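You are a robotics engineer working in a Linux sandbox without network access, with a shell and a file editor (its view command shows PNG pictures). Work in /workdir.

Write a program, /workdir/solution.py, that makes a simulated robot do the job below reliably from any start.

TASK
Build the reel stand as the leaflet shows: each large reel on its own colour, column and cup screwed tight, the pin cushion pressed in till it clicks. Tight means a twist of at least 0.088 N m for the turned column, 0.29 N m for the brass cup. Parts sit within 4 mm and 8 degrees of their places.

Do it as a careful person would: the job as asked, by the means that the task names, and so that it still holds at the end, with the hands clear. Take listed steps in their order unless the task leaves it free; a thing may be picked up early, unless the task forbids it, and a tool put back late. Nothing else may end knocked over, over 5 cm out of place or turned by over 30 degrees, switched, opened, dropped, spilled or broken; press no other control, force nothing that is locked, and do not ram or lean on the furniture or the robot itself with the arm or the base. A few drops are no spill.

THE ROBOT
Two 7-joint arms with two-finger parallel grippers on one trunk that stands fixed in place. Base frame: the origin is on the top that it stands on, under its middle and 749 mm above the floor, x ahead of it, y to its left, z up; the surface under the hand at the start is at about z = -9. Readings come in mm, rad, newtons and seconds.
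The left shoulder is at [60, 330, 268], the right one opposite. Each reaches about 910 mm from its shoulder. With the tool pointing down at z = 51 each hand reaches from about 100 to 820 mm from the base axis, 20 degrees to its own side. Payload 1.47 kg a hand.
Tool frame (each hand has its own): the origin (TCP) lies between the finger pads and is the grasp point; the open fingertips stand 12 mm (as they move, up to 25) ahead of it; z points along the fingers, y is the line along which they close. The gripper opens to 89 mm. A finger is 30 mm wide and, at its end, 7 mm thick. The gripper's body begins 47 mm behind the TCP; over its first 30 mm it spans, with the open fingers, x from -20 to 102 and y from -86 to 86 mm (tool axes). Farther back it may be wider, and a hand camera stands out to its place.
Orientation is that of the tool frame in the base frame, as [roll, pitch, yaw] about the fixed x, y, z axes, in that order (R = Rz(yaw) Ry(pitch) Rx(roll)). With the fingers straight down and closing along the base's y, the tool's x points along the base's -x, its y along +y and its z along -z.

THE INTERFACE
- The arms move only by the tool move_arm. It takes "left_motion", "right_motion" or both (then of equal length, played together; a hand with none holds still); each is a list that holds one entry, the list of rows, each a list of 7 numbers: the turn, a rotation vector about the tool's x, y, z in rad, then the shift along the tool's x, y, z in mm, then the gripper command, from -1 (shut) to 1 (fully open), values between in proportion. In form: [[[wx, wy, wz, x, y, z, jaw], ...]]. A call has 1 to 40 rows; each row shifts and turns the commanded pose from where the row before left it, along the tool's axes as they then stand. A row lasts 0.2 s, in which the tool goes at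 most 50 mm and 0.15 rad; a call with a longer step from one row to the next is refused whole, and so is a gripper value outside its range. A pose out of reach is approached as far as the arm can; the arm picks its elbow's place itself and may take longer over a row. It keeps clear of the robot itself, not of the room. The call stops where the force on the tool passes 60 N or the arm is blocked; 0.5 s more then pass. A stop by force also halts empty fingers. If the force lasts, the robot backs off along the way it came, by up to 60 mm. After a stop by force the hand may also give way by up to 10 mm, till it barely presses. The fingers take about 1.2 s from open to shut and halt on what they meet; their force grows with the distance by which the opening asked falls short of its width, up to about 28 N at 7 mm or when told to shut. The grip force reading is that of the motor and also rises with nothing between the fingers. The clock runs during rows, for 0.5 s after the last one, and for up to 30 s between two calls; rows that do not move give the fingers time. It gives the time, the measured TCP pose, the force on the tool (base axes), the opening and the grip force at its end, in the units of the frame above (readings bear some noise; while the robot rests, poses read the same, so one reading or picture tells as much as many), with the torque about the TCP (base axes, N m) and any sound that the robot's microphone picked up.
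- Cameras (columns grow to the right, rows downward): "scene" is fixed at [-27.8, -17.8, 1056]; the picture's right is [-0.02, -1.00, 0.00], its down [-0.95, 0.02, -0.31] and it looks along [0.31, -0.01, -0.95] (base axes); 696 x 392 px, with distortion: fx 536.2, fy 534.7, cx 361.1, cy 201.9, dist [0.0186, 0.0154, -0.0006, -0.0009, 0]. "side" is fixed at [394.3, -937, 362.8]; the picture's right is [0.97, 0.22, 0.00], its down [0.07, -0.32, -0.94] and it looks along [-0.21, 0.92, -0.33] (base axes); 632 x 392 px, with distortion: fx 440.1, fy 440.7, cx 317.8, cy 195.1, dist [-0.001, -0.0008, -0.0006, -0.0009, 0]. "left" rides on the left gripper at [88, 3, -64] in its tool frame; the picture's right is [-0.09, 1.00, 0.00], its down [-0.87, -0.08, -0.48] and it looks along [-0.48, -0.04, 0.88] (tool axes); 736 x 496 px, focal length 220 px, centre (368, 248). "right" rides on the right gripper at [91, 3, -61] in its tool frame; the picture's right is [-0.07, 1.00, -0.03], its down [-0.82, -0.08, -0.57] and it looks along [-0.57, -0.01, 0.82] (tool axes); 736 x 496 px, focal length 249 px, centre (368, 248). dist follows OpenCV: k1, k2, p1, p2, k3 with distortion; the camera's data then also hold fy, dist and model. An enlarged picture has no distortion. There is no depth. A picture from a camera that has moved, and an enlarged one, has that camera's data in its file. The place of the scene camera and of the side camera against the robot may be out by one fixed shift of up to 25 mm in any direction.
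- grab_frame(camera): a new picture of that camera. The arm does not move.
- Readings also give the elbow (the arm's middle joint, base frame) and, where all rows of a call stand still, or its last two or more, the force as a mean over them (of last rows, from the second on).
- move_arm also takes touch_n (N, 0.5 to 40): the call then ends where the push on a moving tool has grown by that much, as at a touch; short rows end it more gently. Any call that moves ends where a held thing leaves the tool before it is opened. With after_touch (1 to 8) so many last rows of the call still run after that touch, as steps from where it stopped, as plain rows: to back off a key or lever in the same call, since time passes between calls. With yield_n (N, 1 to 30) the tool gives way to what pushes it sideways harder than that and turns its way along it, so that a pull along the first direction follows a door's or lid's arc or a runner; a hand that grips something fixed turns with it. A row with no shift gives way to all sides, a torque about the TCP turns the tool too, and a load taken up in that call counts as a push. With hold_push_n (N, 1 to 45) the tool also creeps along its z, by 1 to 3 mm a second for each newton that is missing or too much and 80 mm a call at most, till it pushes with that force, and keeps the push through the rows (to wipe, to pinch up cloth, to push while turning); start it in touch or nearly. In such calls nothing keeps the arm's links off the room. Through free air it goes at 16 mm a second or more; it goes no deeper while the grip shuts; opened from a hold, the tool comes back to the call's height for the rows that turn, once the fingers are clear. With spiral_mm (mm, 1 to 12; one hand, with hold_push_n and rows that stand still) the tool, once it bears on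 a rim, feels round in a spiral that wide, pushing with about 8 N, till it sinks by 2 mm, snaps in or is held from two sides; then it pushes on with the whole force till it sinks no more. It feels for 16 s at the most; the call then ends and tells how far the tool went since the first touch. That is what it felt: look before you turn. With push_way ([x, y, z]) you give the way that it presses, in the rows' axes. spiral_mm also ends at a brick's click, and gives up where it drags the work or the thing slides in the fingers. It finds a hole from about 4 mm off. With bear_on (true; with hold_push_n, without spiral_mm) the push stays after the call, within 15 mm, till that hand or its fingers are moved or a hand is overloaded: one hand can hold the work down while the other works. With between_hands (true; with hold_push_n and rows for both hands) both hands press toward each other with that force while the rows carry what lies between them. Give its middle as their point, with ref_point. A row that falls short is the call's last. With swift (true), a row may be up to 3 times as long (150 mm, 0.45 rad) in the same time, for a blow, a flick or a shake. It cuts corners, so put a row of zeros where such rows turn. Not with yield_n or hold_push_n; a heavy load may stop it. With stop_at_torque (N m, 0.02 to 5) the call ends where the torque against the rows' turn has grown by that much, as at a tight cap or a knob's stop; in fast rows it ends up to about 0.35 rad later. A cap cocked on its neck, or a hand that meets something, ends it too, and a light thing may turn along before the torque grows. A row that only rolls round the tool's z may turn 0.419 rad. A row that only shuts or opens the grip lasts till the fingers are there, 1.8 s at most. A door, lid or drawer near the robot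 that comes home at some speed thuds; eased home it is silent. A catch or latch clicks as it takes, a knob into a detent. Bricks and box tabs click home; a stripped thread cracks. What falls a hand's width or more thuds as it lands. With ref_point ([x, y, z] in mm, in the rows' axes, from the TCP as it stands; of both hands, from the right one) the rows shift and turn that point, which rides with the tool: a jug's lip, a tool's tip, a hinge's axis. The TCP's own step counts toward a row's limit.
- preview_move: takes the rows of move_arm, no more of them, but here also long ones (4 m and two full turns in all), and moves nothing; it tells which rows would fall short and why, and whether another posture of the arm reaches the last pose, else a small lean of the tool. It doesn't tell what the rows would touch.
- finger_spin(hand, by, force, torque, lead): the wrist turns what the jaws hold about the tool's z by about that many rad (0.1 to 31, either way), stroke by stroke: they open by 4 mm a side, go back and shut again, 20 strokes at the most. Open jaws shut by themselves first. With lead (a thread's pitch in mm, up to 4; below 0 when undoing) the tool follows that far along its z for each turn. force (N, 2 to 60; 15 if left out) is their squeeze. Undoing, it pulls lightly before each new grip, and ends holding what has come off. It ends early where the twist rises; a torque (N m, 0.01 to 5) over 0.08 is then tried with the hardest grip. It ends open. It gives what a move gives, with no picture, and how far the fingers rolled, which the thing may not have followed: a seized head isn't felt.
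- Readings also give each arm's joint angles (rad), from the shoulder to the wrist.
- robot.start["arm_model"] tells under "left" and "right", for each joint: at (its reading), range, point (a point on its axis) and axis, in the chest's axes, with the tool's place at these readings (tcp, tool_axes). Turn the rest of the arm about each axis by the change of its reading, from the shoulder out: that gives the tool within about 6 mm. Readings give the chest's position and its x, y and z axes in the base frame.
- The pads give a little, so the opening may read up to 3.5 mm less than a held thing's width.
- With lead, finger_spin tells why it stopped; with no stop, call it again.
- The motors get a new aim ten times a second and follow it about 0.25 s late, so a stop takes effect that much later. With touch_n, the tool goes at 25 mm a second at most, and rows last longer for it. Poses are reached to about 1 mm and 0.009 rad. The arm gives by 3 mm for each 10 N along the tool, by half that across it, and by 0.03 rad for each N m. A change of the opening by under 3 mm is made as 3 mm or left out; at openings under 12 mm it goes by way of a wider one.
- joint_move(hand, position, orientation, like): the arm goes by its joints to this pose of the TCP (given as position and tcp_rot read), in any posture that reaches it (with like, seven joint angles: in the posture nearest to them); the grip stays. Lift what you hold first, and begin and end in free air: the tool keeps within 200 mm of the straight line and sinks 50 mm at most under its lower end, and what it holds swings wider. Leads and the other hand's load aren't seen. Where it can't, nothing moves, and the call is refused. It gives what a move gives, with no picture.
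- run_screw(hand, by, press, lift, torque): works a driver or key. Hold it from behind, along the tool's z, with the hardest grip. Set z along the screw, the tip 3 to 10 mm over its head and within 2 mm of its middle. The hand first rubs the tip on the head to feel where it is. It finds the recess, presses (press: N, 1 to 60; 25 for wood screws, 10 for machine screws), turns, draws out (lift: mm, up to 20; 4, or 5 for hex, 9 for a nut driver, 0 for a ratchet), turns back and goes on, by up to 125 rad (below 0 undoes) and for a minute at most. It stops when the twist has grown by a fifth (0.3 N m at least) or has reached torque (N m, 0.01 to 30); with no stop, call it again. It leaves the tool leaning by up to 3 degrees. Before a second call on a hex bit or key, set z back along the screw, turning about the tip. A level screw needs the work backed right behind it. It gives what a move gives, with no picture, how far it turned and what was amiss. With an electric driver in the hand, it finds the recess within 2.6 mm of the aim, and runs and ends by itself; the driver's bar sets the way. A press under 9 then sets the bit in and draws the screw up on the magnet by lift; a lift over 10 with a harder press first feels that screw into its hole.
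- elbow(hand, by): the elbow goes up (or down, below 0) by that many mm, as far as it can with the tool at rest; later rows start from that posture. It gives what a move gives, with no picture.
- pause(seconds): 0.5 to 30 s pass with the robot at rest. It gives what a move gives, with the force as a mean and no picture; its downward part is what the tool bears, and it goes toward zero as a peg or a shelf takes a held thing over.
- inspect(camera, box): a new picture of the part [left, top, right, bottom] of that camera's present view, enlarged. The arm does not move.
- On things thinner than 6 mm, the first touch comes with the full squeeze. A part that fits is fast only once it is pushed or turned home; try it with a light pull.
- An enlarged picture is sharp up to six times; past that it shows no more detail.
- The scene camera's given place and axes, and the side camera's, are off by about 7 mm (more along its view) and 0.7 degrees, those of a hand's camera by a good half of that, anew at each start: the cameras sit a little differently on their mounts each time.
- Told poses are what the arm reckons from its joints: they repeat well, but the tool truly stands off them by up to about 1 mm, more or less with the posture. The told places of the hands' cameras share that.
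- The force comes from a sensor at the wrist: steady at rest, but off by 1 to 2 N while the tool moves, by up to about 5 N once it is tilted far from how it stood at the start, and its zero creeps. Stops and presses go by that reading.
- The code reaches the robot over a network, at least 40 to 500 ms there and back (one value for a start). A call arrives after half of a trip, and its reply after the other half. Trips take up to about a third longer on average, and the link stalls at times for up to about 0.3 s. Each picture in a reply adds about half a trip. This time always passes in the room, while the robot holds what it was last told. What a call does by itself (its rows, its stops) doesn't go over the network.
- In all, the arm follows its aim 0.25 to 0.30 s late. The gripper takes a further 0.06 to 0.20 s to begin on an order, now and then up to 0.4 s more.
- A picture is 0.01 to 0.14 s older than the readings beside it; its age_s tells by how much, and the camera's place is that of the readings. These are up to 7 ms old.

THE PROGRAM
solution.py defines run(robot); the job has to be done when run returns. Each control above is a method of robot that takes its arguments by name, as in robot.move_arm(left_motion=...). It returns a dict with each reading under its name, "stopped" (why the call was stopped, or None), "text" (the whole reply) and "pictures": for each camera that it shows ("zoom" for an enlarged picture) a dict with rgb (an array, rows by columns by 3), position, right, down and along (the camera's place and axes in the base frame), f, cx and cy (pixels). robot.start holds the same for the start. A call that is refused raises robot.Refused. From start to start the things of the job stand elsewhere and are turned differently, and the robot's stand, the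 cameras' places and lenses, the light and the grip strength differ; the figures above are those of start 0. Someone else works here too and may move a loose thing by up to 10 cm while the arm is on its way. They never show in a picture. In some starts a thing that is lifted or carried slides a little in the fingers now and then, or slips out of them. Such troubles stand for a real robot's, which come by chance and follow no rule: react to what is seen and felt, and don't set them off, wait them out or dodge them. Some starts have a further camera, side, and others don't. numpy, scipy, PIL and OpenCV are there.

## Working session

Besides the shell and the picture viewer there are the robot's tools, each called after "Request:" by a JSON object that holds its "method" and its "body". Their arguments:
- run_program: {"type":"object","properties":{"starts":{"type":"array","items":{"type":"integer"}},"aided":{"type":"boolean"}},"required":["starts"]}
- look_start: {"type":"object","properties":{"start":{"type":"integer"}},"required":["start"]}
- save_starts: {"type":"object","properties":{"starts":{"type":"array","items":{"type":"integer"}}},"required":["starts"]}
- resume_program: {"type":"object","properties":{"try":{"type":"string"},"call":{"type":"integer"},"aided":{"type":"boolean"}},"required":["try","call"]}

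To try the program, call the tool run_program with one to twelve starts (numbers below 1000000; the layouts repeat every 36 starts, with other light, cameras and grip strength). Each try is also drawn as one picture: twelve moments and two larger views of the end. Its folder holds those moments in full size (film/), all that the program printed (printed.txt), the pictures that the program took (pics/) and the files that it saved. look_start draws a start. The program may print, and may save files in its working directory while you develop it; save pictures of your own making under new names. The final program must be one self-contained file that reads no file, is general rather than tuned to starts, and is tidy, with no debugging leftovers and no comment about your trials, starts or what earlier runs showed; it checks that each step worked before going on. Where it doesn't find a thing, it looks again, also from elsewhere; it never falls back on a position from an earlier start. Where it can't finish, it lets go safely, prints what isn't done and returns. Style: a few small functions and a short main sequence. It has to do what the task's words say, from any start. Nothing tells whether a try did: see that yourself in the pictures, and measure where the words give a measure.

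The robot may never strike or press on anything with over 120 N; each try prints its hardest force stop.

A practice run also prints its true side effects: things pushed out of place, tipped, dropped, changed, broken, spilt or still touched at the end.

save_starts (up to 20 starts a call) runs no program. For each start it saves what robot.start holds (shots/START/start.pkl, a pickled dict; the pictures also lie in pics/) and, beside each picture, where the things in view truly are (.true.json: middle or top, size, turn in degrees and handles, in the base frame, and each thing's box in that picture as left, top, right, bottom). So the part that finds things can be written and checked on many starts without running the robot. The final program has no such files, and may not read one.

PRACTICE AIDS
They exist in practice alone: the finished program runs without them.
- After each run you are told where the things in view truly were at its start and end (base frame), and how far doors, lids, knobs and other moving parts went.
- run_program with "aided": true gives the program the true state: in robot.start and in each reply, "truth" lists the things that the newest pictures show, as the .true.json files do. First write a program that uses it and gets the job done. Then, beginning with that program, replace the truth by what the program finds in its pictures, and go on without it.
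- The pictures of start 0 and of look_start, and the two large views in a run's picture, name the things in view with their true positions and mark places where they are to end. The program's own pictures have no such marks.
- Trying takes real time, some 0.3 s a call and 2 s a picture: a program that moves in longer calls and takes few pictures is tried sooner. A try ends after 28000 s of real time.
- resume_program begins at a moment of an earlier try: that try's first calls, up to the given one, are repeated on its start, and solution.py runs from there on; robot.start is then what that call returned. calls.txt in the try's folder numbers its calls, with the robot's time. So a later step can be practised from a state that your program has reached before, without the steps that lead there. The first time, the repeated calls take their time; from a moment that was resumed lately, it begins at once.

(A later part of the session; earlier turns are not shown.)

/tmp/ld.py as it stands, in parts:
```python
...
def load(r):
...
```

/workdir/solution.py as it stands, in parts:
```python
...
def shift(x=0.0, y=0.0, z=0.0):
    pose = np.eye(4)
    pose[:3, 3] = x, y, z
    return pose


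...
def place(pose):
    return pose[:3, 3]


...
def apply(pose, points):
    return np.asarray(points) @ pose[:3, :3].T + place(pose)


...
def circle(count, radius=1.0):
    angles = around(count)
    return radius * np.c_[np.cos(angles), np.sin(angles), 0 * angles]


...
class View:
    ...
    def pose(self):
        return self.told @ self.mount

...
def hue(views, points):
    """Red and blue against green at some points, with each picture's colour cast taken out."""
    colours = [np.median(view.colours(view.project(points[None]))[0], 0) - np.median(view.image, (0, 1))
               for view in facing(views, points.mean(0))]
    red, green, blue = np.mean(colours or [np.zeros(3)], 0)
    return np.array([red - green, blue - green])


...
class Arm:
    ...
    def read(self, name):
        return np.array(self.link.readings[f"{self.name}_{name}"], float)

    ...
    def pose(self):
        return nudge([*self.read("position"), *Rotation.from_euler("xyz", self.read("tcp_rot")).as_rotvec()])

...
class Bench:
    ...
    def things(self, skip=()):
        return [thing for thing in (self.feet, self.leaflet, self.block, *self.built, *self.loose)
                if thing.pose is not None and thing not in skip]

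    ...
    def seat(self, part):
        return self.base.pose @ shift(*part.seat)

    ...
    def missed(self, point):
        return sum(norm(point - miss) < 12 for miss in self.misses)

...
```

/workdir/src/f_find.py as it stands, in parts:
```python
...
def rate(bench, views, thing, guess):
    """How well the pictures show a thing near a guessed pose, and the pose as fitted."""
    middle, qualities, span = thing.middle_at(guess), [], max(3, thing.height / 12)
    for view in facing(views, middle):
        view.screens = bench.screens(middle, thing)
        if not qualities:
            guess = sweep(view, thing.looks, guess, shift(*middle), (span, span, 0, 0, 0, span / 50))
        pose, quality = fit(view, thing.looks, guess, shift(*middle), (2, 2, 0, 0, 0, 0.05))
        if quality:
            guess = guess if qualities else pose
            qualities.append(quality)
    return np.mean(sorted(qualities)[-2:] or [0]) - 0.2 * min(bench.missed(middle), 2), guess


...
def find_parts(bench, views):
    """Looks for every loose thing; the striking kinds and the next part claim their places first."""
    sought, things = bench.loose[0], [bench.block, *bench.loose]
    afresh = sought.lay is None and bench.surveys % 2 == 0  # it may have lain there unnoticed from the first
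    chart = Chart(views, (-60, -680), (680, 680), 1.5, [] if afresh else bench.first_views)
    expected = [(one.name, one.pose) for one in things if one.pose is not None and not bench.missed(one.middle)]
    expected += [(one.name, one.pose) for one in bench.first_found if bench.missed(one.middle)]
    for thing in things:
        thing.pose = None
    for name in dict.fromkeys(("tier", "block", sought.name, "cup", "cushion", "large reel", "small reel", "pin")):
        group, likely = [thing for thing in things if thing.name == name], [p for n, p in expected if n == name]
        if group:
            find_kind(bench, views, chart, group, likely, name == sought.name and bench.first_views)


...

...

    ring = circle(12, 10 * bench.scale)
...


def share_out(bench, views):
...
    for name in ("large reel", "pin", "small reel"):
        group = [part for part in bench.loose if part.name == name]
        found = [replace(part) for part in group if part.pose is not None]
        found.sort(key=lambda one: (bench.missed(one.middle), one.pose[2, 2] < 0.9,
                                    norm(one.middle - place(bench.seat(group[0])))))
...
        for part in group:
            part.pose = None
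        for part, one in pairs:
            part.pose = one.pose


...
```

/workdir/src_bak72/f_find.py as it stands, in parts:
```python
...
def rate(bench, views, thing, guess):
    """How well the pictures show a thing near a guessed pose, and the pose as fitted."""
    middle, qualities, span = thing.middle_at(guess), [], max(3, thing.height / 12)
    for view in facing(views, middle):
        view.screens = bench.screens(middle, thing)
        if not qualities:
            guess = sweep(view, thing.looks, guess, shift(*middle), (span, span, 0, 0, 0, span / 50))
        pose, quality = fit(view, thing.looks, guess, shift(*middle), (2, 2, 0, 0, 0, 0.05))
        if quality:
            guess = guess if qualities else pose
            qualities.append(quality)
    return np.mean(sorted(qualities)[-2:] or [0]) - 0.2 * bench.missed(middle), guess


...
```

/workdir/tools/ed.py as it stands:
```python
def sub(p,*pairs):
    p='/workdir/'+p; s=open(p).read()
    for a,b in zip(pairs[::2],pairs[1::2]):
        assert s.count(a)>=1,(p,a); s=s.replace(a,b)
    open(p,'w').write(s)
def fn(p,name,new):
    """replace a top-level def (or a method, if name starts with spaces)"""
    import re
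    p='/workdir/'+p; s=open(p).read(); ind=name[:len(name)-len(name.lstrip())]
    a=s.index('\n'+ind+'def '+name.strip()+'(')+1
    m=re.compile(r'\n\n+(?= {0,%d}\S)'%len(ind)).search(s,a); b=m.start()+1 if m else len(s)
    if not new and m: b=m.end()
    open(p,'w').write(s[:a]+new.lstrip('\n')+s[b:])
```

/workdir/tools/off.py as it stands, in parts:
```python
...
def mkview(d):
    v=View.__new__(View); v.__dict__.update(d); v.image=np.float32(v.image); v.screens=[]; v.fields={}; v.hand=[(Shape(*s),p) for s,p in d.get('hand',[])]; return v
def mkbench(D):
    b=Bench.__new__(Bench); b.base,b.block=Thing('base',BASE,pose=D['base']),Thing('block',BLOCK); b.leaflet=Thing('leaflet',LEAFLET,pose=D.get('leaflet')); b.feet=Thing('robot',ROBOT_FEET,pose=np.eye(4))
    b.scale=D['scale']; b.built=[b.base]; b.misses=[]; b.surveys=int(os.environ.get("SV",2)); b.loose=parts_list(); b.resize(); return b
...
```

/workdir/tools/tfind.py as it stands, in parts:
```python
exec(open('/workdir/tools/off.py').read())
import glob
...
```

```bash
cd /workdir; cat > /tmp/e1.py <<'EOF'
exec(open('/workdir/tools/ed.py').read())
fn('src/f_find.py', 'share_out', '''def match_colours(bench, views, parts, reels):
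    """Pairs the large reels that are still to be fitted with those seen, by the colours of their spots."""
    def colour(one):  # of the thread as well as the label, which glare may pale
        return sum(hue(views, apply(one.pose @ shift(z=share * one.height), ring)) for share in (0.15, 1)) / 2

    def unmoved(part, one):
        return any(np.array_equal(old.seat, part.seat) and norm(old.middle - one.middle) < 10
                   for old in bench.first_found)

    ring = circle(12, 10 * bench.scale)
    gaps = cdist([hue(views, apply(bench.seat(part), ring)) for part in parts], [colour(one) for one in reels])
    costs = np.log1p((gaps / 0.15) ** 2)  # levels off, so that a false sighting does not break up a good match
    costs -= [[1.2 * unmoved(part, one) for one in reels] for part in parts]
    return [(parts[i], reels[j]) for i, j in zip(*linear_sum_assignment(costs))]


def share_out(bench, views):
    """Settles which of several like parts goes where; where colour does not tell, the easiest goes first."""
    for name in ("large reel", "pin", "small reel"):
        group = [part for part in bench.loose if part.name == name]
        found = [replace(part) for part in group if part.pose is not None]
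        found.sort(key=lambda one: (bench.missed(one.middle), one.pose[2, 2] < 0.9,
                                    norm(one.middle - place(bench.seat(group[0])))))
        pairs = match_colours(bench, views, group, found) if found and name == "large reel" else zip(group, found)
        for part in group:
            part.pose = None
        for part, one in pairs:
            part.pose = one.pose
''')
sub('src/f_find.py', "- 0.2 * bench.missed(middle), guess", "- 0.2 * min(bench.missed(middle), 2), guess")
EOF
python3 /tmp/e1.py; sed -i "s/^wrapf('linear_sum_assignment'.*/wrapf('linear_sum_assignment', lambda r, pre, c: LOG('   hues', c[r], 'next', np.sort(c, 1)[:, 1:2].ravel()))/" dev/hooks.py; tools/mk; awk 'length>120' solution.py
cat > /tmp/t10.py <<'EOF'
exec(open('/workdir/tools/off.py').read())
e=np.zeros(3,int); n=0
for f in sorted(glob.glob('runs/0[2-9]*/sv1.pkl'))[::3]:
    D=pickle.load(open(f,'rb')); V=[mkview(d) for d in D['views']]; b=mkbench(D); b.first_found=[]
    if D.get('built',1)!=1: continue
    for t,p in zip([b.block]+b.loose,D['found']): t.pose=p
    G=[t for t in b.loose if t.name=='large reel']
    if any(t.pose is None for t in G): continue
    n+=1; e[0]+=any(p is not o for p,o in match_colours(b,V,G,G[::-1]))
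    for m in (1,2):
      for k in range(4):
        fake=replace(G[k],pose=shift(45,30)@G[k].pose)
        e[m]+=any(p is not o and o is not fake for p,o in match_colours(b,V,G[k:],G[k+1:]+[fake]))
      b.first_found=[replace(t) for t in b.things()]
print(n,e)
EOF
time python3 /tmp/t10.py
```

```text
1567 /workdir/solution.py
38 [ 0 11  0]
real	1m16.435s
user	1m12.809s
sys	0m1.245s
```

```bash
cd /workdir; cp -r src src_bak75; tools/mk dev/hooks.py
```

```text
1661 /workdir/solution.py
```

Request:
{"method": "run_program", "body": {"starts": [380,383,374,376,373,385,386,387]}}

```text
start 380: the program ran to its end; ended at 1069 s after 728 calls; force stops 0; side effects: reels leaflet is still touched; picture: runs/075_start380/film.png
truly, at the start (base frame, mm): reel stand base middle [193.0, 145.0, 21.0], turned -166.0 degrees; large red reel middle [42.0, 231.0, 16.0], turned 137.0 degrees; large yellow reel middle [16.0, 79.0, 16.0], turned 127.0 degrees; large green reel middle [326.0, 40.0, 16.0], turned 148.0 degrees; large blue reel middle [346.0, 206.0, 16.0], turned 175.0 degrees; large pink reel middle [359.0, 432.0, 16.0], turned -146.0 degrees; upper tier middle [125.0, -99.0, 9.0], turned 75.0 degrees; brass pin middle [301.0, -34.0, 21.0], turned -53.0 degrees; small white reel middle [328.0, 157.0, 10.0], turned -159.0 degrees; brass pin middle [299.0, -67.0, 21.0], turned -74.0 degrees; small white reel middle [152.0, -318.0, 10.0], turned 117.0 degrees; brass pin middle [297.0, -101.0, 21.0], turned -22.0 degrees; small white reel middle [226.0, -19.0, 10.0], turned -128.0 degrees; brass pin middle [295.0, -134.0, 21.0], turned -136.0 degrees; small white reel middle [442.0, 327.0, 10.0], turned -123.0 degrees; turned column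 middle [348.0, 308.0, 10.0], turned -68.0 degrees
truly, at the end (base frame, mm): reel stand base middle [242.0, 194.0, 21.0], turned -166.0 degrees; large red reel middle [230.0, 248.0, 33.0], turned 152.0 degrees; large yellow reel middle [187.0, 198.0, 33.0], turned -128.0 degrees; large green reel middle [221.0, 143.0, 33.0], turned 135.0 degrees; large blue reel middle [284.0, 158.0, 33.0], turned 149.0 degrees; large pink reel middle [289.0, 222.0, 33.0], turned -86.0 degrees; upper tier middle [243.0, 194.0, 92.0], turned 96.0 degrees; brass pin middle [301.0, -34.0, 21.0], turned -53.0 degrees; small white reel middle [333.0, 158.0, 10.0], turned -169.0 degrees; brass pin middle [299.0, -67.0, 21.0], turned -74.0 degrees; small white reel middle [152.0, -318.0, 10.0], turned 117.0 degrees; brass pin middle [297.0, -101.0, 21.0], turned -22.0 degrees; small white reel middle [226.0, -19.0, 10.0], turned -128.0 degrees; brass pin middle [295.0, -134.0, 21.0], turned -136.0 degrees; small white reel middle [442.0, 327.0, 10.0], turned -123.0 degrees; turned column middle [242.0, 194.0, 63.0], turned -89.0 degrees
large reel: the base is not where it was seen
cup: stopped in row 3 (right hand): the arm was blocked; the commanded pose is now the measured one
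cup: stopped in row 5 (right hand): the arm was blocked (hand on something outside); the commanded pose is now the measured one
cup: stopped in row 3 (right hand): the arm was blocked (hand on something outside); the commanded pose is now the measured one
cup: stopped in row 3 (right hand): the arm was blocked (hand on something outside); the commanded pose is now the measured one
cup: stopped in row 4 (right hand): the arm was blocked (hand on something outside); the commanded pose is now the measured one
cup: stopped in row 5 (right hand): the arm was blocked (hand on something outside); the commanded pose is now the measured one
cup: stopped in row 3 (right hand): the arm was blocked (hand on something outside); the commanded pose is now the measured one
cup: stopped in row 3 (right hand): the arm was blocked (hand on something outside); the commanded pose is now the measured one
cup: stopped in row 5 (right hand): the arm was blocked (hand on something outside); the commanded pose is now the measured one
Stopped, as the cup could not be fitted. Not done: cup, pin, pin, pin, pin, small reel, small reel, small reel, small reel, cushion.
The hands could not be cleared: stopped in row 3 (right hand): the arm was blocked (hand on something outside); the commanded pose is now the measured one.

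start 383: the program ran to its end; ended at 1513 s after 895 calls; force stops 0; side effects: none; picture: runs/075_start383/film.png
truly, at the start (base frame, mm): reel stand base middle [319.0, 7.0, 23.0], turned -96.0 degrees; large red reel middle [506.0, -270.0, 18.0], turned 161.0 degrees; large yellow reel middle [162.0, 37.0, 18.0], turned -179.0 degrees; large green reel middle [318.0, 272.0, 18.0], turned -150.0 degrees; large blue reel middle [171.0, 344.0, 18.0], turned 170.0 degrees; large pink reel middle [472.0, 59.0, 18.0], turned 152.0 degrees; upper tier middle [218.0, -251.0, 10.0], turned -62.0 degrees; brass pin middle [363.0, -144.0, 23.0], turned 79.0 degrees; small white reel middle [438.0, -297.0, 11.0], turned -178.0 degrees; brass pin middle [381.0, -175.0, 23.0], turned -8.0 degrees; small white reel middle [455.0, 270.0, 11.0], turned -7.0 degrees; brass pin middle [399.0, -206.0, 23.0], turned 5.0 degrees; small white reel middle [261.0, 168.0, 11.0], turned 159.0 degrees; brass pin middle [417.0, -237.0, 23.0], turned 175.0 degrees; small white reel middle [101.0, -236.0, 11.0], turned 6.0 degrees; turned column middle [396.0, 158.0, 11.0], turned -55.0 degrees
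truly, at the end (base frame, mm): reel stand base middle [318.0, 7.0, 23.0], turned -97.0 degrees; large red reel middle [259.0, 15.0, 36.0], turned 122.0 degrees; large yellow reel middle [293.0, -47.0, 36.0], turned 131.0 degrees; large green reel middle [361.0, -34.0, 36.0], turned 163.0 degrees; large blue reel middle [371.0, 35.0, 36.0], turned -130.0 degrees; large pink reel middle [307.0, 66.0, 36.0], turned -167.0 degrees; upper tier middle [318.0, 7.0, 99.0], turned -7.0 degrees; brass pin middle [275.0, 12.0, 110.0], turned 38.0 degrees; small white reel middle [324.0, 50.0, 115.0], turned -35.0 degrees; brass pin middle [312.0, -37.0, 110.0], turned 48.0 degrees; small white reel middle [360.0, 2.0, 115.0], turned 3.0 degrees; brass pin middle [361.0, 2.0, 110.0], turned -17.0 degrees; small white reel middle [274.0, 11.0, 115.0], turned 136.0 degrees; brass pin middle [323.0, 51.0, 110.0], turned -113.0 degrees; small white reel middle [312.0, -37.0, 115.0], turned -147.0 degrees; turned column middle [318.0, 7.0, 69.0], turned 67.0 degrees
small reel: the fingers did not get hold
The reel stand is built.

start 374: the program ran to its end; ended at 1232 s after 826 calls; force stops 0; side effects: none; picture: runs/075_start374/film.png
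truly, at the start (base frame, mm): reel stand base middle [289.0, -27.0, 21.0], turned -101.0 degrees; large red reel middle [158.0, 91.0, 16.0], turned -169.0 degrees; large yellow reel middle [425.0, -140.0, 16.0], turned -100.0 degrees; large green reel middle [440.0, 294.0, 16.0], turned -111.0 degrees; large blue reel middle [385.0, -386.0, 16.0], turned -171.0 degrees; large pink reel middle [429.0, 56.0, 16.0], turned 121.0 degrees; upper tier middle [203.0, -220.0, 8.0], turned -28.0 degrees; brass pin middle [370.0, -195.0, 21.0], turned -11.0 degrees; small white reel middle [366.0, 368.0, 9.0], turned -87.0 degrees; brass pin middle [380.0, -230.0, 21.0], turned 10.0 degrees; small white reel middle [368.0, 204.0, 9.0], turned 133.0 degrees; brass pin middle [391.0, -265.0, 21.0], turned -130.0 degrees; small white reel middle [495.0, 216.0, 9.0], turned -65.0 degrees; brass pin middle [402.0, -300.0, 21.0], turned -27.0 degrees; small white reel middle [448.0, -385.0, 9.0], turned 90.0 degrees; turned column middle [217.0, 229.0, 9.0], turned -137.0 degrees
truly, at the end (base frame, mm): reel stand base middle [290.0, -23.0, 21.0], turned -102.0 degrees; large red reel middle [230.0, -11.0, 34.0], turned 170.0 degrees; large yellow reel middle [260.0, -76.0, 34.0], turned -112.0 degrees; large green reel middle [331.0, -69.0, 34.0], turned -137.0 degrees; large blue reel middle [346.0, 2.0, 34.0], turned -164.0 degrees; large pink reel middle [284.0, 38.0, 34.0], turned 147.0 degrees; upper tier middle [291.0, -23.0, 100.0], turned -12.0 degrees; brass pin middle [246.0, -14.0, 111.0], turned -38.0 degrees; small white reel middle [334.0, -33.0, 116.0], turned -100.0 degrees; brass pin middle [281.0, -67.0, 111.0], turned 79.0 degrees; small white reel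 middle [246.0, -14.0, 116.0], turned 136.0 degrees; brass pin middle [335.0, -32.0, 111.0], turned -151.0 degrees; small white reel middle [282.0, -67.0, 116.0], turned -117.0 degrees; brass pin middle [300.0, 21.0, 111.0], turned 51.0 degrees; small white reel middle [301.0, 20.0, 116.0], turned 161.0 degrees; turned column middle [290.0, -23.0, 68.0], turned 180.0 degrees
The reel stand is built.

start 376: the program ran to its end; ended at 1454 s after 914 calls; force stops 0; side effects: none; picture: runs/075_start376/film.png
truly, at the start (base frame, mm): reel stand base middle [253.0, -68.0, 24.0], turned -169.0 degrees; large red reel middle [326.0, 141.0, 19.0], turned -47.0 degrees; large yellow reel middle [512.0, -308.0, 19.0], turned 76.0 degrees; large green reel middle [198.0, -378.0, 19.0], turned -157.0 degrees; large blue reel middle [334.0, 245.0, 19.0], turned 18.0 degrees; large pink reel middle [406.0, 254.0, 19.0], turned -16.0 degrees; upper tier middle [229.0, -262.0, 11.0], turned -47.0 degrees; brass pin middle [428.0, -241.0, 24.0], turned 66.0 degrees; small white reel middle [332.0, -456.0, 12.0], turned 177.0 degrees; brass pin middle [437.0, -277.0, 24.0], turned 136.0 degrees; small white reel middle [269.0, 81.0, 12.0], turned -89.0 degrees; brass pin middle [447.0, -312.0, 24.0], turned 13.0 degrees; small white reel middle [421.0, -24.0, 12.0], turned 107.0 degrees; brass pin middle [456.0, -348.0, 24.0], turned 92.0 degrees; small white reel middle [459.0, 107.0, 12.0], turned -13.0 degrees; turned column middle [133.0, 152.0, 12.0], turned -178.0 degrees
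truly, at the end (base frame, mm): reel stand base middle [254.0, -69.0, 24.0], turned -169.0 degrees; large red reel middle [242.0, -10.0, 37.0], turned -52.0 degrees; large yellow reel middle [194.0, -61.0, 37.0], turned 101.0 degrees; large green reel middle [228.0, -125.0, 37.0], turned -99.0 degrees; large blue reel middle [298.0, -111.0, 37.0], turned -72.0 degrees; large pink reel middle [307.0, -39.0, 37.0], turned -160.0 degrees; upper tier middle [254.0, -69.0, 103.0], turned 11.0 degrees; brass pin middle [246.0, -25.0, 114.0], turned 144.0 degrees; small white reel middle [298.0, -60.0, 119.0], turned 139.0 degrees; brass pin middle [210.0, -78.0, 114.0], turned 136.0 degrees; small white reel middle [245.0, -26.0, 119.0], turned -119.0 degrees; brass pin middle [263.0, -113.0, 114.0], turned -59.0 degrees; small white reel middle [210.0, -78.0, 119.0], turned 64.0 degrees; brass pin middle [298.0, -61.0, 114.0], turned 111.0 degrees; small white reel middle [262.0, -113.0, 119.0], turned -16.0 degrees; turned column middle [254.0, -69.0, 71.0], turned -137.0 degrees
large reel: the large reel does not go home
The reel stand is built.

start 373: the program ran to its end; ended at 1395 s after 831 calls; force stops 0; side effects: none; picture: runs/075_start373/film.png
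truly, at the start (base frame, mm): reel stand base middle [290.0, 93.0, 26.0], turned -79.0 degrees; large red reel middle [451.0, 209.0, 21.0], turned 34.0 degrees; large yellow reel middle [437.0, -178.0, 21.0], turned -131.0 degrees; large green reel middle [333.0, 354.0, 21.0], turned 101.0 degrees; large blue reel middle [391.0, -213.0, 21.0], turned -109.0 degrees; large pink reel middle [118.0, 60.0, 21.0], turned -28.0 degrees; upper tier middle [158.0, -111.0, 13.0], turned -109.0 degrees; brass pin middle [357.0, -39.0, 26.0], turned 88.0 degrees; small white reel middle [335.0, -251.0, 14.0], turned 160.0 degrees; brass pin middle [362.0, -73.0, 26.0], turned 1.0 degrees; small white reel middle [255.0, 276.0, 14.0], turned -54.0 degrees; brass pin middle [368.0, -108.0, 26.0], turned 36.0 degrees; small white reel middle [445.0, 355.0, 14.0], turned -53.0 degrees; brass pin middle [373.0, -142.0, 26.0], turned 87.0 degrees; small white reel middle [188.0, 368.0, 14.0], turned 83.0 degrees; turned column middle [486.0, 454.0, 14.0], turned 108.0 degrees
truly, at the end (base frame, mm): reel stand base middle [291.0, 93.0, 26.0], turned -79.0 degrees; large red reel middle [235.0, 82.0, 39.0], turned 66.0 degrees; large yellow reel middle [284.0, 34.0, 39.0], turned -35.0 degrees; large green reel middle [344.0, 68.0, 39.0], turned 80.0 degrees; large blue reel middle [331.0, 136.0, 39.0], turned -48.0 degrees; large pink reel middle [263.0, 144.0, 39.0], turned -4.0 degrees; upper tier middle [291.0, 93.0, 101.0], turned -79.0 degrees; brass pin middle [250.0, 84.0, 111.0], turned 157.0 degrees; small white reel middle [283.0, 134.0, 116.0], turned -98.0 degrees; brass pin middle [300.0, 52.0, 111.0], turned -44.0 degrees; small white reel middle [249.0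, 84.0, 116.0], turned -42.0 degrees; brass pin middle [333.0, 101.0, 111.0], turned 96.0 degrees; small white reel middle [333.0, 101.0, 116.0], turned -82.0 degrees; brass pin middle [283.0, 134.0, 111.0], turned 146.0 degrees; small white reel middle [300.0, 52.0, 116.0], turned -157.0 degrees; turned column middle [291.0, 93.0, 71.0], turned -123.0 degrees
The reel stand is built.

start 385: the program ran to its end; ended at 1641 s after 991 calls; force stops 0; side effects: none; picture: runs/075_start385/film.png
truly, at the start (base frame, mm): reel stand base middle [313.0, 12.0, 23.0], turned -94.0 degrees; large red reel middle [472.0, 111.0, 18.0], turned 21.0 degrees; large yellow reel middle [301.0, -333.0, 18.0], turned 52.0 degrees; large green reel middle [358.0, 203.0, 18.0], turned -179.0 degrees; large blue reel middle [150.0, 224.0, 18.0], turned -15.0 degrees; large pink reel middle [76.0, 155.0, 18.0], turned 123.0 degrees; upper tier middle [241.0, -200.0, 9.0], turned -67.0 degrees; brass pin middle [501.0, -83.0, 23.0], turned 9.0 degrees; small white reel middle [379.0, -195.0, 10.0], turned -84.0 degrees; brass pin middle [490.0, -121.0, 23.0], turned -33.0 degrees; small white reel middle [462.0, 311.0, 10.0], turned 23.0 degrees; brass pin middle [480.0, -158.0, 23.0], turned -90.0 degrees; small white reel middle [418.0, -291.0, 10.0], turned 55.0 degrees; brass pin middle [469.0, -195.0, 23.0], turned -6.0 degrees; small white reel middle [156.0, 35.0, 10.0], turned 107.0 degrees; turned column middle [195.0, 137.0, 10.0], turned -117.0 degrees
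truly, at the end (base frame, mm): reel stand base middle [313.0, 11.0, 23.0], turned -94.0 degrees; large red reel middle [248.0, 15.0, 37.0], turned 43.0 degrees; large yellow reel middle [288.0, -49.0, 37.0], turned -173.0 degrees; large green reel middle [362.0, -30.0, 37.0], turned -130.0 degrees; large blue reel middle [367.0, 45.0, 37.0], turned 56.0 degrees; large pink reel middle [297.0, 75.0, 37.0], turned 61.0 degrees; upper tier middle [313.0, 12.0, 106.0], turned -4.0 degrees; brass pin middle [265.0, 15.0, 118.0], turned -10.0 degrees; small white reel middle [309.0, -35.0, 123.0], turned -30.0 degrees; brass pin middle [309.0, -35.0, 118.0], turned 15.0 degrees; small white reel middle [317.0, 59.0, 123.0], turned -53.0 degrees; brass pin middle [360.0, 8.0, 118.0], turned -122.0 degrees; small white reel middle [360.0, 9.0, 123.0], turned 43.0 degrees; brass pin middle [316.0, 59.0, 118.0], turned 59.0 degrees; small white reel middle [265.0, 15.0, 123.0], turned 156.0 degrees; turned column middle [313.0, 11.0, 73.0], turned 108.0 degrees
large reel: stopped (left hand): the held thing left the tool; the commanded pose is now the measured one
cup: stopped (right hand): the held thing left the tool; the commanded pose is now the measured one
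The reel stand is built.

start 386: the program ran to its end; ended at 1443 s after 943 calls; force stops 0; side effects: none; picture: runs/075_start386/film.png
truly, at the start (base frame, mm): reel stand base middle [295.0, 87.0, 23.0], turned -86.0 degrees; large red reel middle [454.0, 364.0, 18.0], turned -7.0 degrees; large yellow reel middle [312.0, 434.0, 18.0], turned 144.0 degrees; large green reel middle [563.0, -112.0, 18.0], turned -79.0 degrees; large blue reel middle [503.0, -151.0, 18.0], turned 113.0 degrees; large pink reel middle [157.0, 429.0, 18.0], turned 112.0 degrees; upper tier middle [260.0, -212.0, 11.0], turned -44.0 degrees; brass pin middle [390.0, -55.0, 23.0], turned 70.0 degrees; small white reel middle [401.0, -245.0, 11.0], turned -61.0 degrees; brass pin middle [391.0, -90.0, 23.0], turned -10.0 degrees; small white reel middle [296.0, -352.0, 11.0], turned 91.0 degrees; brass pin middle [392.0, -124.0, 23.0], turned 90.0 degrees; small white reel middle [180.0, 272.0, 11.0], turned 116.0 degrees; brass pin middle [394.0, -159.0, 23.0], turned -178.0 degrees; small white reel middle [468.0, -208.0, 11.0], turned -19.0 degrees; turned column middle [457.0, 95.0, 11.0], turned -100.0 degrees
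truly, at the end (base frame, mm): reel stand base middle [298.0, 88.0, 23.0], turned -88.0 degrees; large red reel middle [241.0, 87.0, 35.0], turned 9.0 degrees; large yellow reel middle [281.0, 34.0, 35.0], turned 137.0 degrees; large green reel middle [346.0, 56.0, 35.0], turned 1.0 degrees; large blue reel middle [344.0, 123.0, 35.0], turned 93.0 degrees; large pink reel middle [279.0, 143.0, 35.0], turned -151.0 degrees; upper tier middle [298.0, 88.0, 97.0], turned 2.0 degrees; brass pin middle [256.0, 87.0, 107.0], turned 96.0 degrees; small white reel middle [300.0, 46.0, 112.0], turned 13.0 degrees; brass pin middle [300.0, 46.0, 107.0], turned 15.0 degrees; small white reel middle [340.0, 91.0, 112.0], turned 98.0 degrees; brass pin middle [340.0, 90.0, 107.0], turned 36.0 degrees; small white reel middle [256.0, 86.0, 112.0], turned 155.0 degrees; brass pin middle [297.0, 131.0, 107.0], turned -133.0 degrees; small white reel middle [297.0, 130.0, 112.0], turned -107.0 degrees; turned column middle [298.0, 88.0, 67.0], turned 45.0 degrees
large reel: the fingers did not get hold
small reel: stopped (right hand): the held thing left the tool; the commanded pose is now the measured one
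The reel stand is built.

start 387: the program ran to its end; ended at 1353 s after 867 calls; force stops 0; side effects: none; picture: runs/075_start387/film.png
truly, at the start (base frame, mm): reel stand base middle [255.0, 122.0, 26.0], turned 77.0 degrees; large red reel middle [528.0, -127.0, 21.0], turned -91.0 degrees; large yellow reel middle [476.0, -67.0, 21.0], turned -132.0 degrees; large green reel middle [544.0, -243.0, 21.0], turned 175.0 degrees; large blue reel middle [333.0, 267.0, 21.0], turned 136.0 degrees; large pink reel middle [268.0, 376.0, 21.0], turned -87.0 degrees; upper tier middle [144.0, -170.0, 13.0], turned -101.0 degrees; brass pin middle [382.0, -75.0, 26.0], turned -35.0 degrees; small white reel middle [419.0, 212.0, 14.0], turned 0.0 degrees; brass pin middle [397.0, -109.0, 26.0], turned -49.0 degrees; small white reel middle [192.0, 339.0, 14.0], turned 88.0 degrees; brass pin middle [412.0, -144.0, 26.0], turned -87.0 degrees; small white reel middle [416.0, 399.0, 14.0], turned -63.0 degrees; brass pin middle [427.0, -178.0, 26.0], turned -127.0 degrees; small white reel middle [461.0, -284.0, 14.0], turned 126.0 degrees; turned column middle [429.0, 311.0, 14.0], turned -122.0 degrees
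truly, at the end (base frame, mm): reel stand base middle [255.0, 121.0, 26.0], turned 78.0 degrees; large red reel middle [317.0, 108.0, 40.0], turned -147.0 degrees; large yellow reel middle [288.0, 176.0, 40.0], turned -129.0 degrees; large green reel middle [214.0, 169.0, 40.0], turned -112.0 degrees; large blue reel middle [198.0, 97.0, 40.0], turned 114.0 degrees; large pink reel middle [261.0, 59.0, 40.0], turned -98.0 degrees; upper tier middle [256.0, 121.0, 107.0], turned -12.0 degrees; brass pin middle [301.0, 111.0, 118.0], turned -6.0 degrees; small white reel middle [301.0, 112.0, 123.0], turned 150.0 degrees; brass pin middle [266.0, 166.0, 118.0], turned 78.0 degrees; small white reel middle [266.0, 167.0, 123.0], turned -21.0 degrees; brass pin middle [211.0, 131.0, 118.0], turned -128.0 degrees; small white reel middle [211.0, 131.0, 123.0], turned -100.0 degrees; brass pin middle [246.0, 77.0, 118.0], turned -81.0 degrees; small white reel middle [247.0, 77.0, 123.0], turned -178.0 degrees; turned column middle [255.0, 121.0, 74.0], turned 160.0 degrees
small reel: the fingers did not get hold
The reel stand is built.
```

```bash
cd /workdir; ls; wc -l src/*.py; ls runs | tail -12; ls runs/075_start380 | head -50
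```

```text
cal
data
dev
final_70.py
final_72.py
lay
pics
runs
shots
solution.py
src
src_bak70
src_bak72
src_bak75
start0
tools
   89 src/a_head.py
  129 src/b_shapes.py
  199 src/c_vision.py
  183 src/d_arm.py
  253 src/e_bench.py
  237 src/f_find.py
  231 src/g_handle.py
  246 src/h_job.py
 1567 total
072_start382
072_start383
072_start384
073_start380
075_start373
075_start374
075_start376
075_start380
075_start383
075_start385
075_start386
075_start387
calls.txt
film
film.png
log.txt
pics
printed.txt
solution.py
sv1.pkl
sv2.pkl
v0124_locate.pkl
v0133_locate.pkl
v0138_low.pkl
v0140_hold.pkl
v0141_locate.pkl
v0152_locate.pkl
v0258_locate.pkl
v0259_seated.pkl
v0289_locate.pkl
v0300_locate_bad.pkl
v0352_locate.pkl
v0362_locate.pkl
v0368_locate.pkl
v0369_seated.pkl
v0382_locate.pkl
v0394_locate.pkl
v0400_locate.pkl
v0401_seated.pkl
v0413_locate.pkl
v0423_locate.pkl
v0429_locate.pkl
v0430_seated.pkl
v0436_locate.pkl
v0445_locate.pkl
v0451_locate.pkl
v0452_seated.pkl
v0457_locate.pkl
v0467_locate.pkl
v0473_locate.pkl
v0474_seated.pkl
v0479_locate.pkl
v0489_locate.pkl
v0495_locate.pkl
v0496_seated.pkl
v0503_locate.pkl
v0513_locate.pkl
v0524_locate.pkl
v0525_locate.pkl
v0531_locate.pkl
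v0646_locate.pkl
v0647_locate.pkl
```

```bash
cd /workdir; tools/mk; wc -l solution.py; grep -n "pickle\|open(" solution.py | head; cp solution.py final_75.py
```

```text
1567 /workdir/solution.py
1567 solution.py
```

Request:
{"method": "run_program", "body": {"starts": [388]}}

```text
start 388: the program ran to its end; ended at 1372 s after 854 calls; force stops 0; side effects: none; picture: runs/076_start388/film.png
truly, at the start (base frame, mm): reel stand base middle [270.0, 60.0, 27.0], turned -97.0 degrees; large red reel middle [426.0, -314.0, 21.0], turned 69.0 degrees; large yellow reel middle [94.0, 144.0, 21.0], turned 32.0 degrees; large green reel middle [167.0, 179.0, 21.0], turned 101.0 degrees; large blue reel middle [291.0, 222.0, 21.0], turned 131.0 degrees; large pink reel middle [293.0, 382.0, 21.0], turned -110.0 degrees; upper tier middle [171.0, -140.0, 13.0], turned 36.0 degrees; brass pin middle [403.0, -91.0, 27.0], turned -97.0 degrees; small white reel middle [501.0, 299.0, 14.0], turned -136.0 degrees; brass pin middle [396.0, -128.0, 27.0], turned 114.0 degrees; small white reel middle [397.0, 407.0, 14.0], turned -11.0 degrees; brass pin middle [388.0, -165.0, 27.0], turned -121.0 degrees; small white reel middle [317.0, -128.0, 14.0], turned -119.0 degrees; brass pin middle [381.0, -201.0, 27.0], turned -89.0 degrees; small white reel middle [314.0, -304.0, 14.0], turned 178.0 degrees; turned column middle [379.0, 232.0, 14.0], turned -163.0 degrees
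truly, at the end (base frame, mm): reel stand base middle [269.0, 61.0, 27.0], turned -97.0 degrees; large red reel middle [207.0, 69.0, 40.0], turned 114.0 degrees; large yellow reel middle [243.0, 4.0, 40.0], turned -61.0 degrees; large green reel middle [314.0, 20.0, 40.0], turned 131.0 degrees; large blue reel middle [324.0, 92.0, 40.0], turned 134.0 degrees; large pink reel middle [257.0, 121.0, 40.0], turned -168.0 degrees; upper tier middle [268.0, 61.0, 107.0], turned 84.0 degrees; brass pin middle [223.0, 66.0, 118.0], turned -63.0 degrees; small white reel middle [262.0, 15.0, 123.0], turned 120.0 degrees; brass pin middle [263.0, 16.0, 118.0], turned 162.0 degrees; small white reel middle [273.0, 107.0, 123.0], turned -123.0 degrees; brass pin middle [314.0, 56.0, 118.0], turned -148.0 degrees; small white reel middle [222.0, 67.0, 123.0], turned -42.0 degrees; brass pin middle [273.0, 107.0, 118.0], turned -27.0 degrees; small white reel middle [315.0, 55.0, 123.0], turned 138.0 degrees; turned column middle [269.0, 61.0, 75.0], turned -59.0 degrees
small reel: the fingers did not get hold
The reel stand is built.
```

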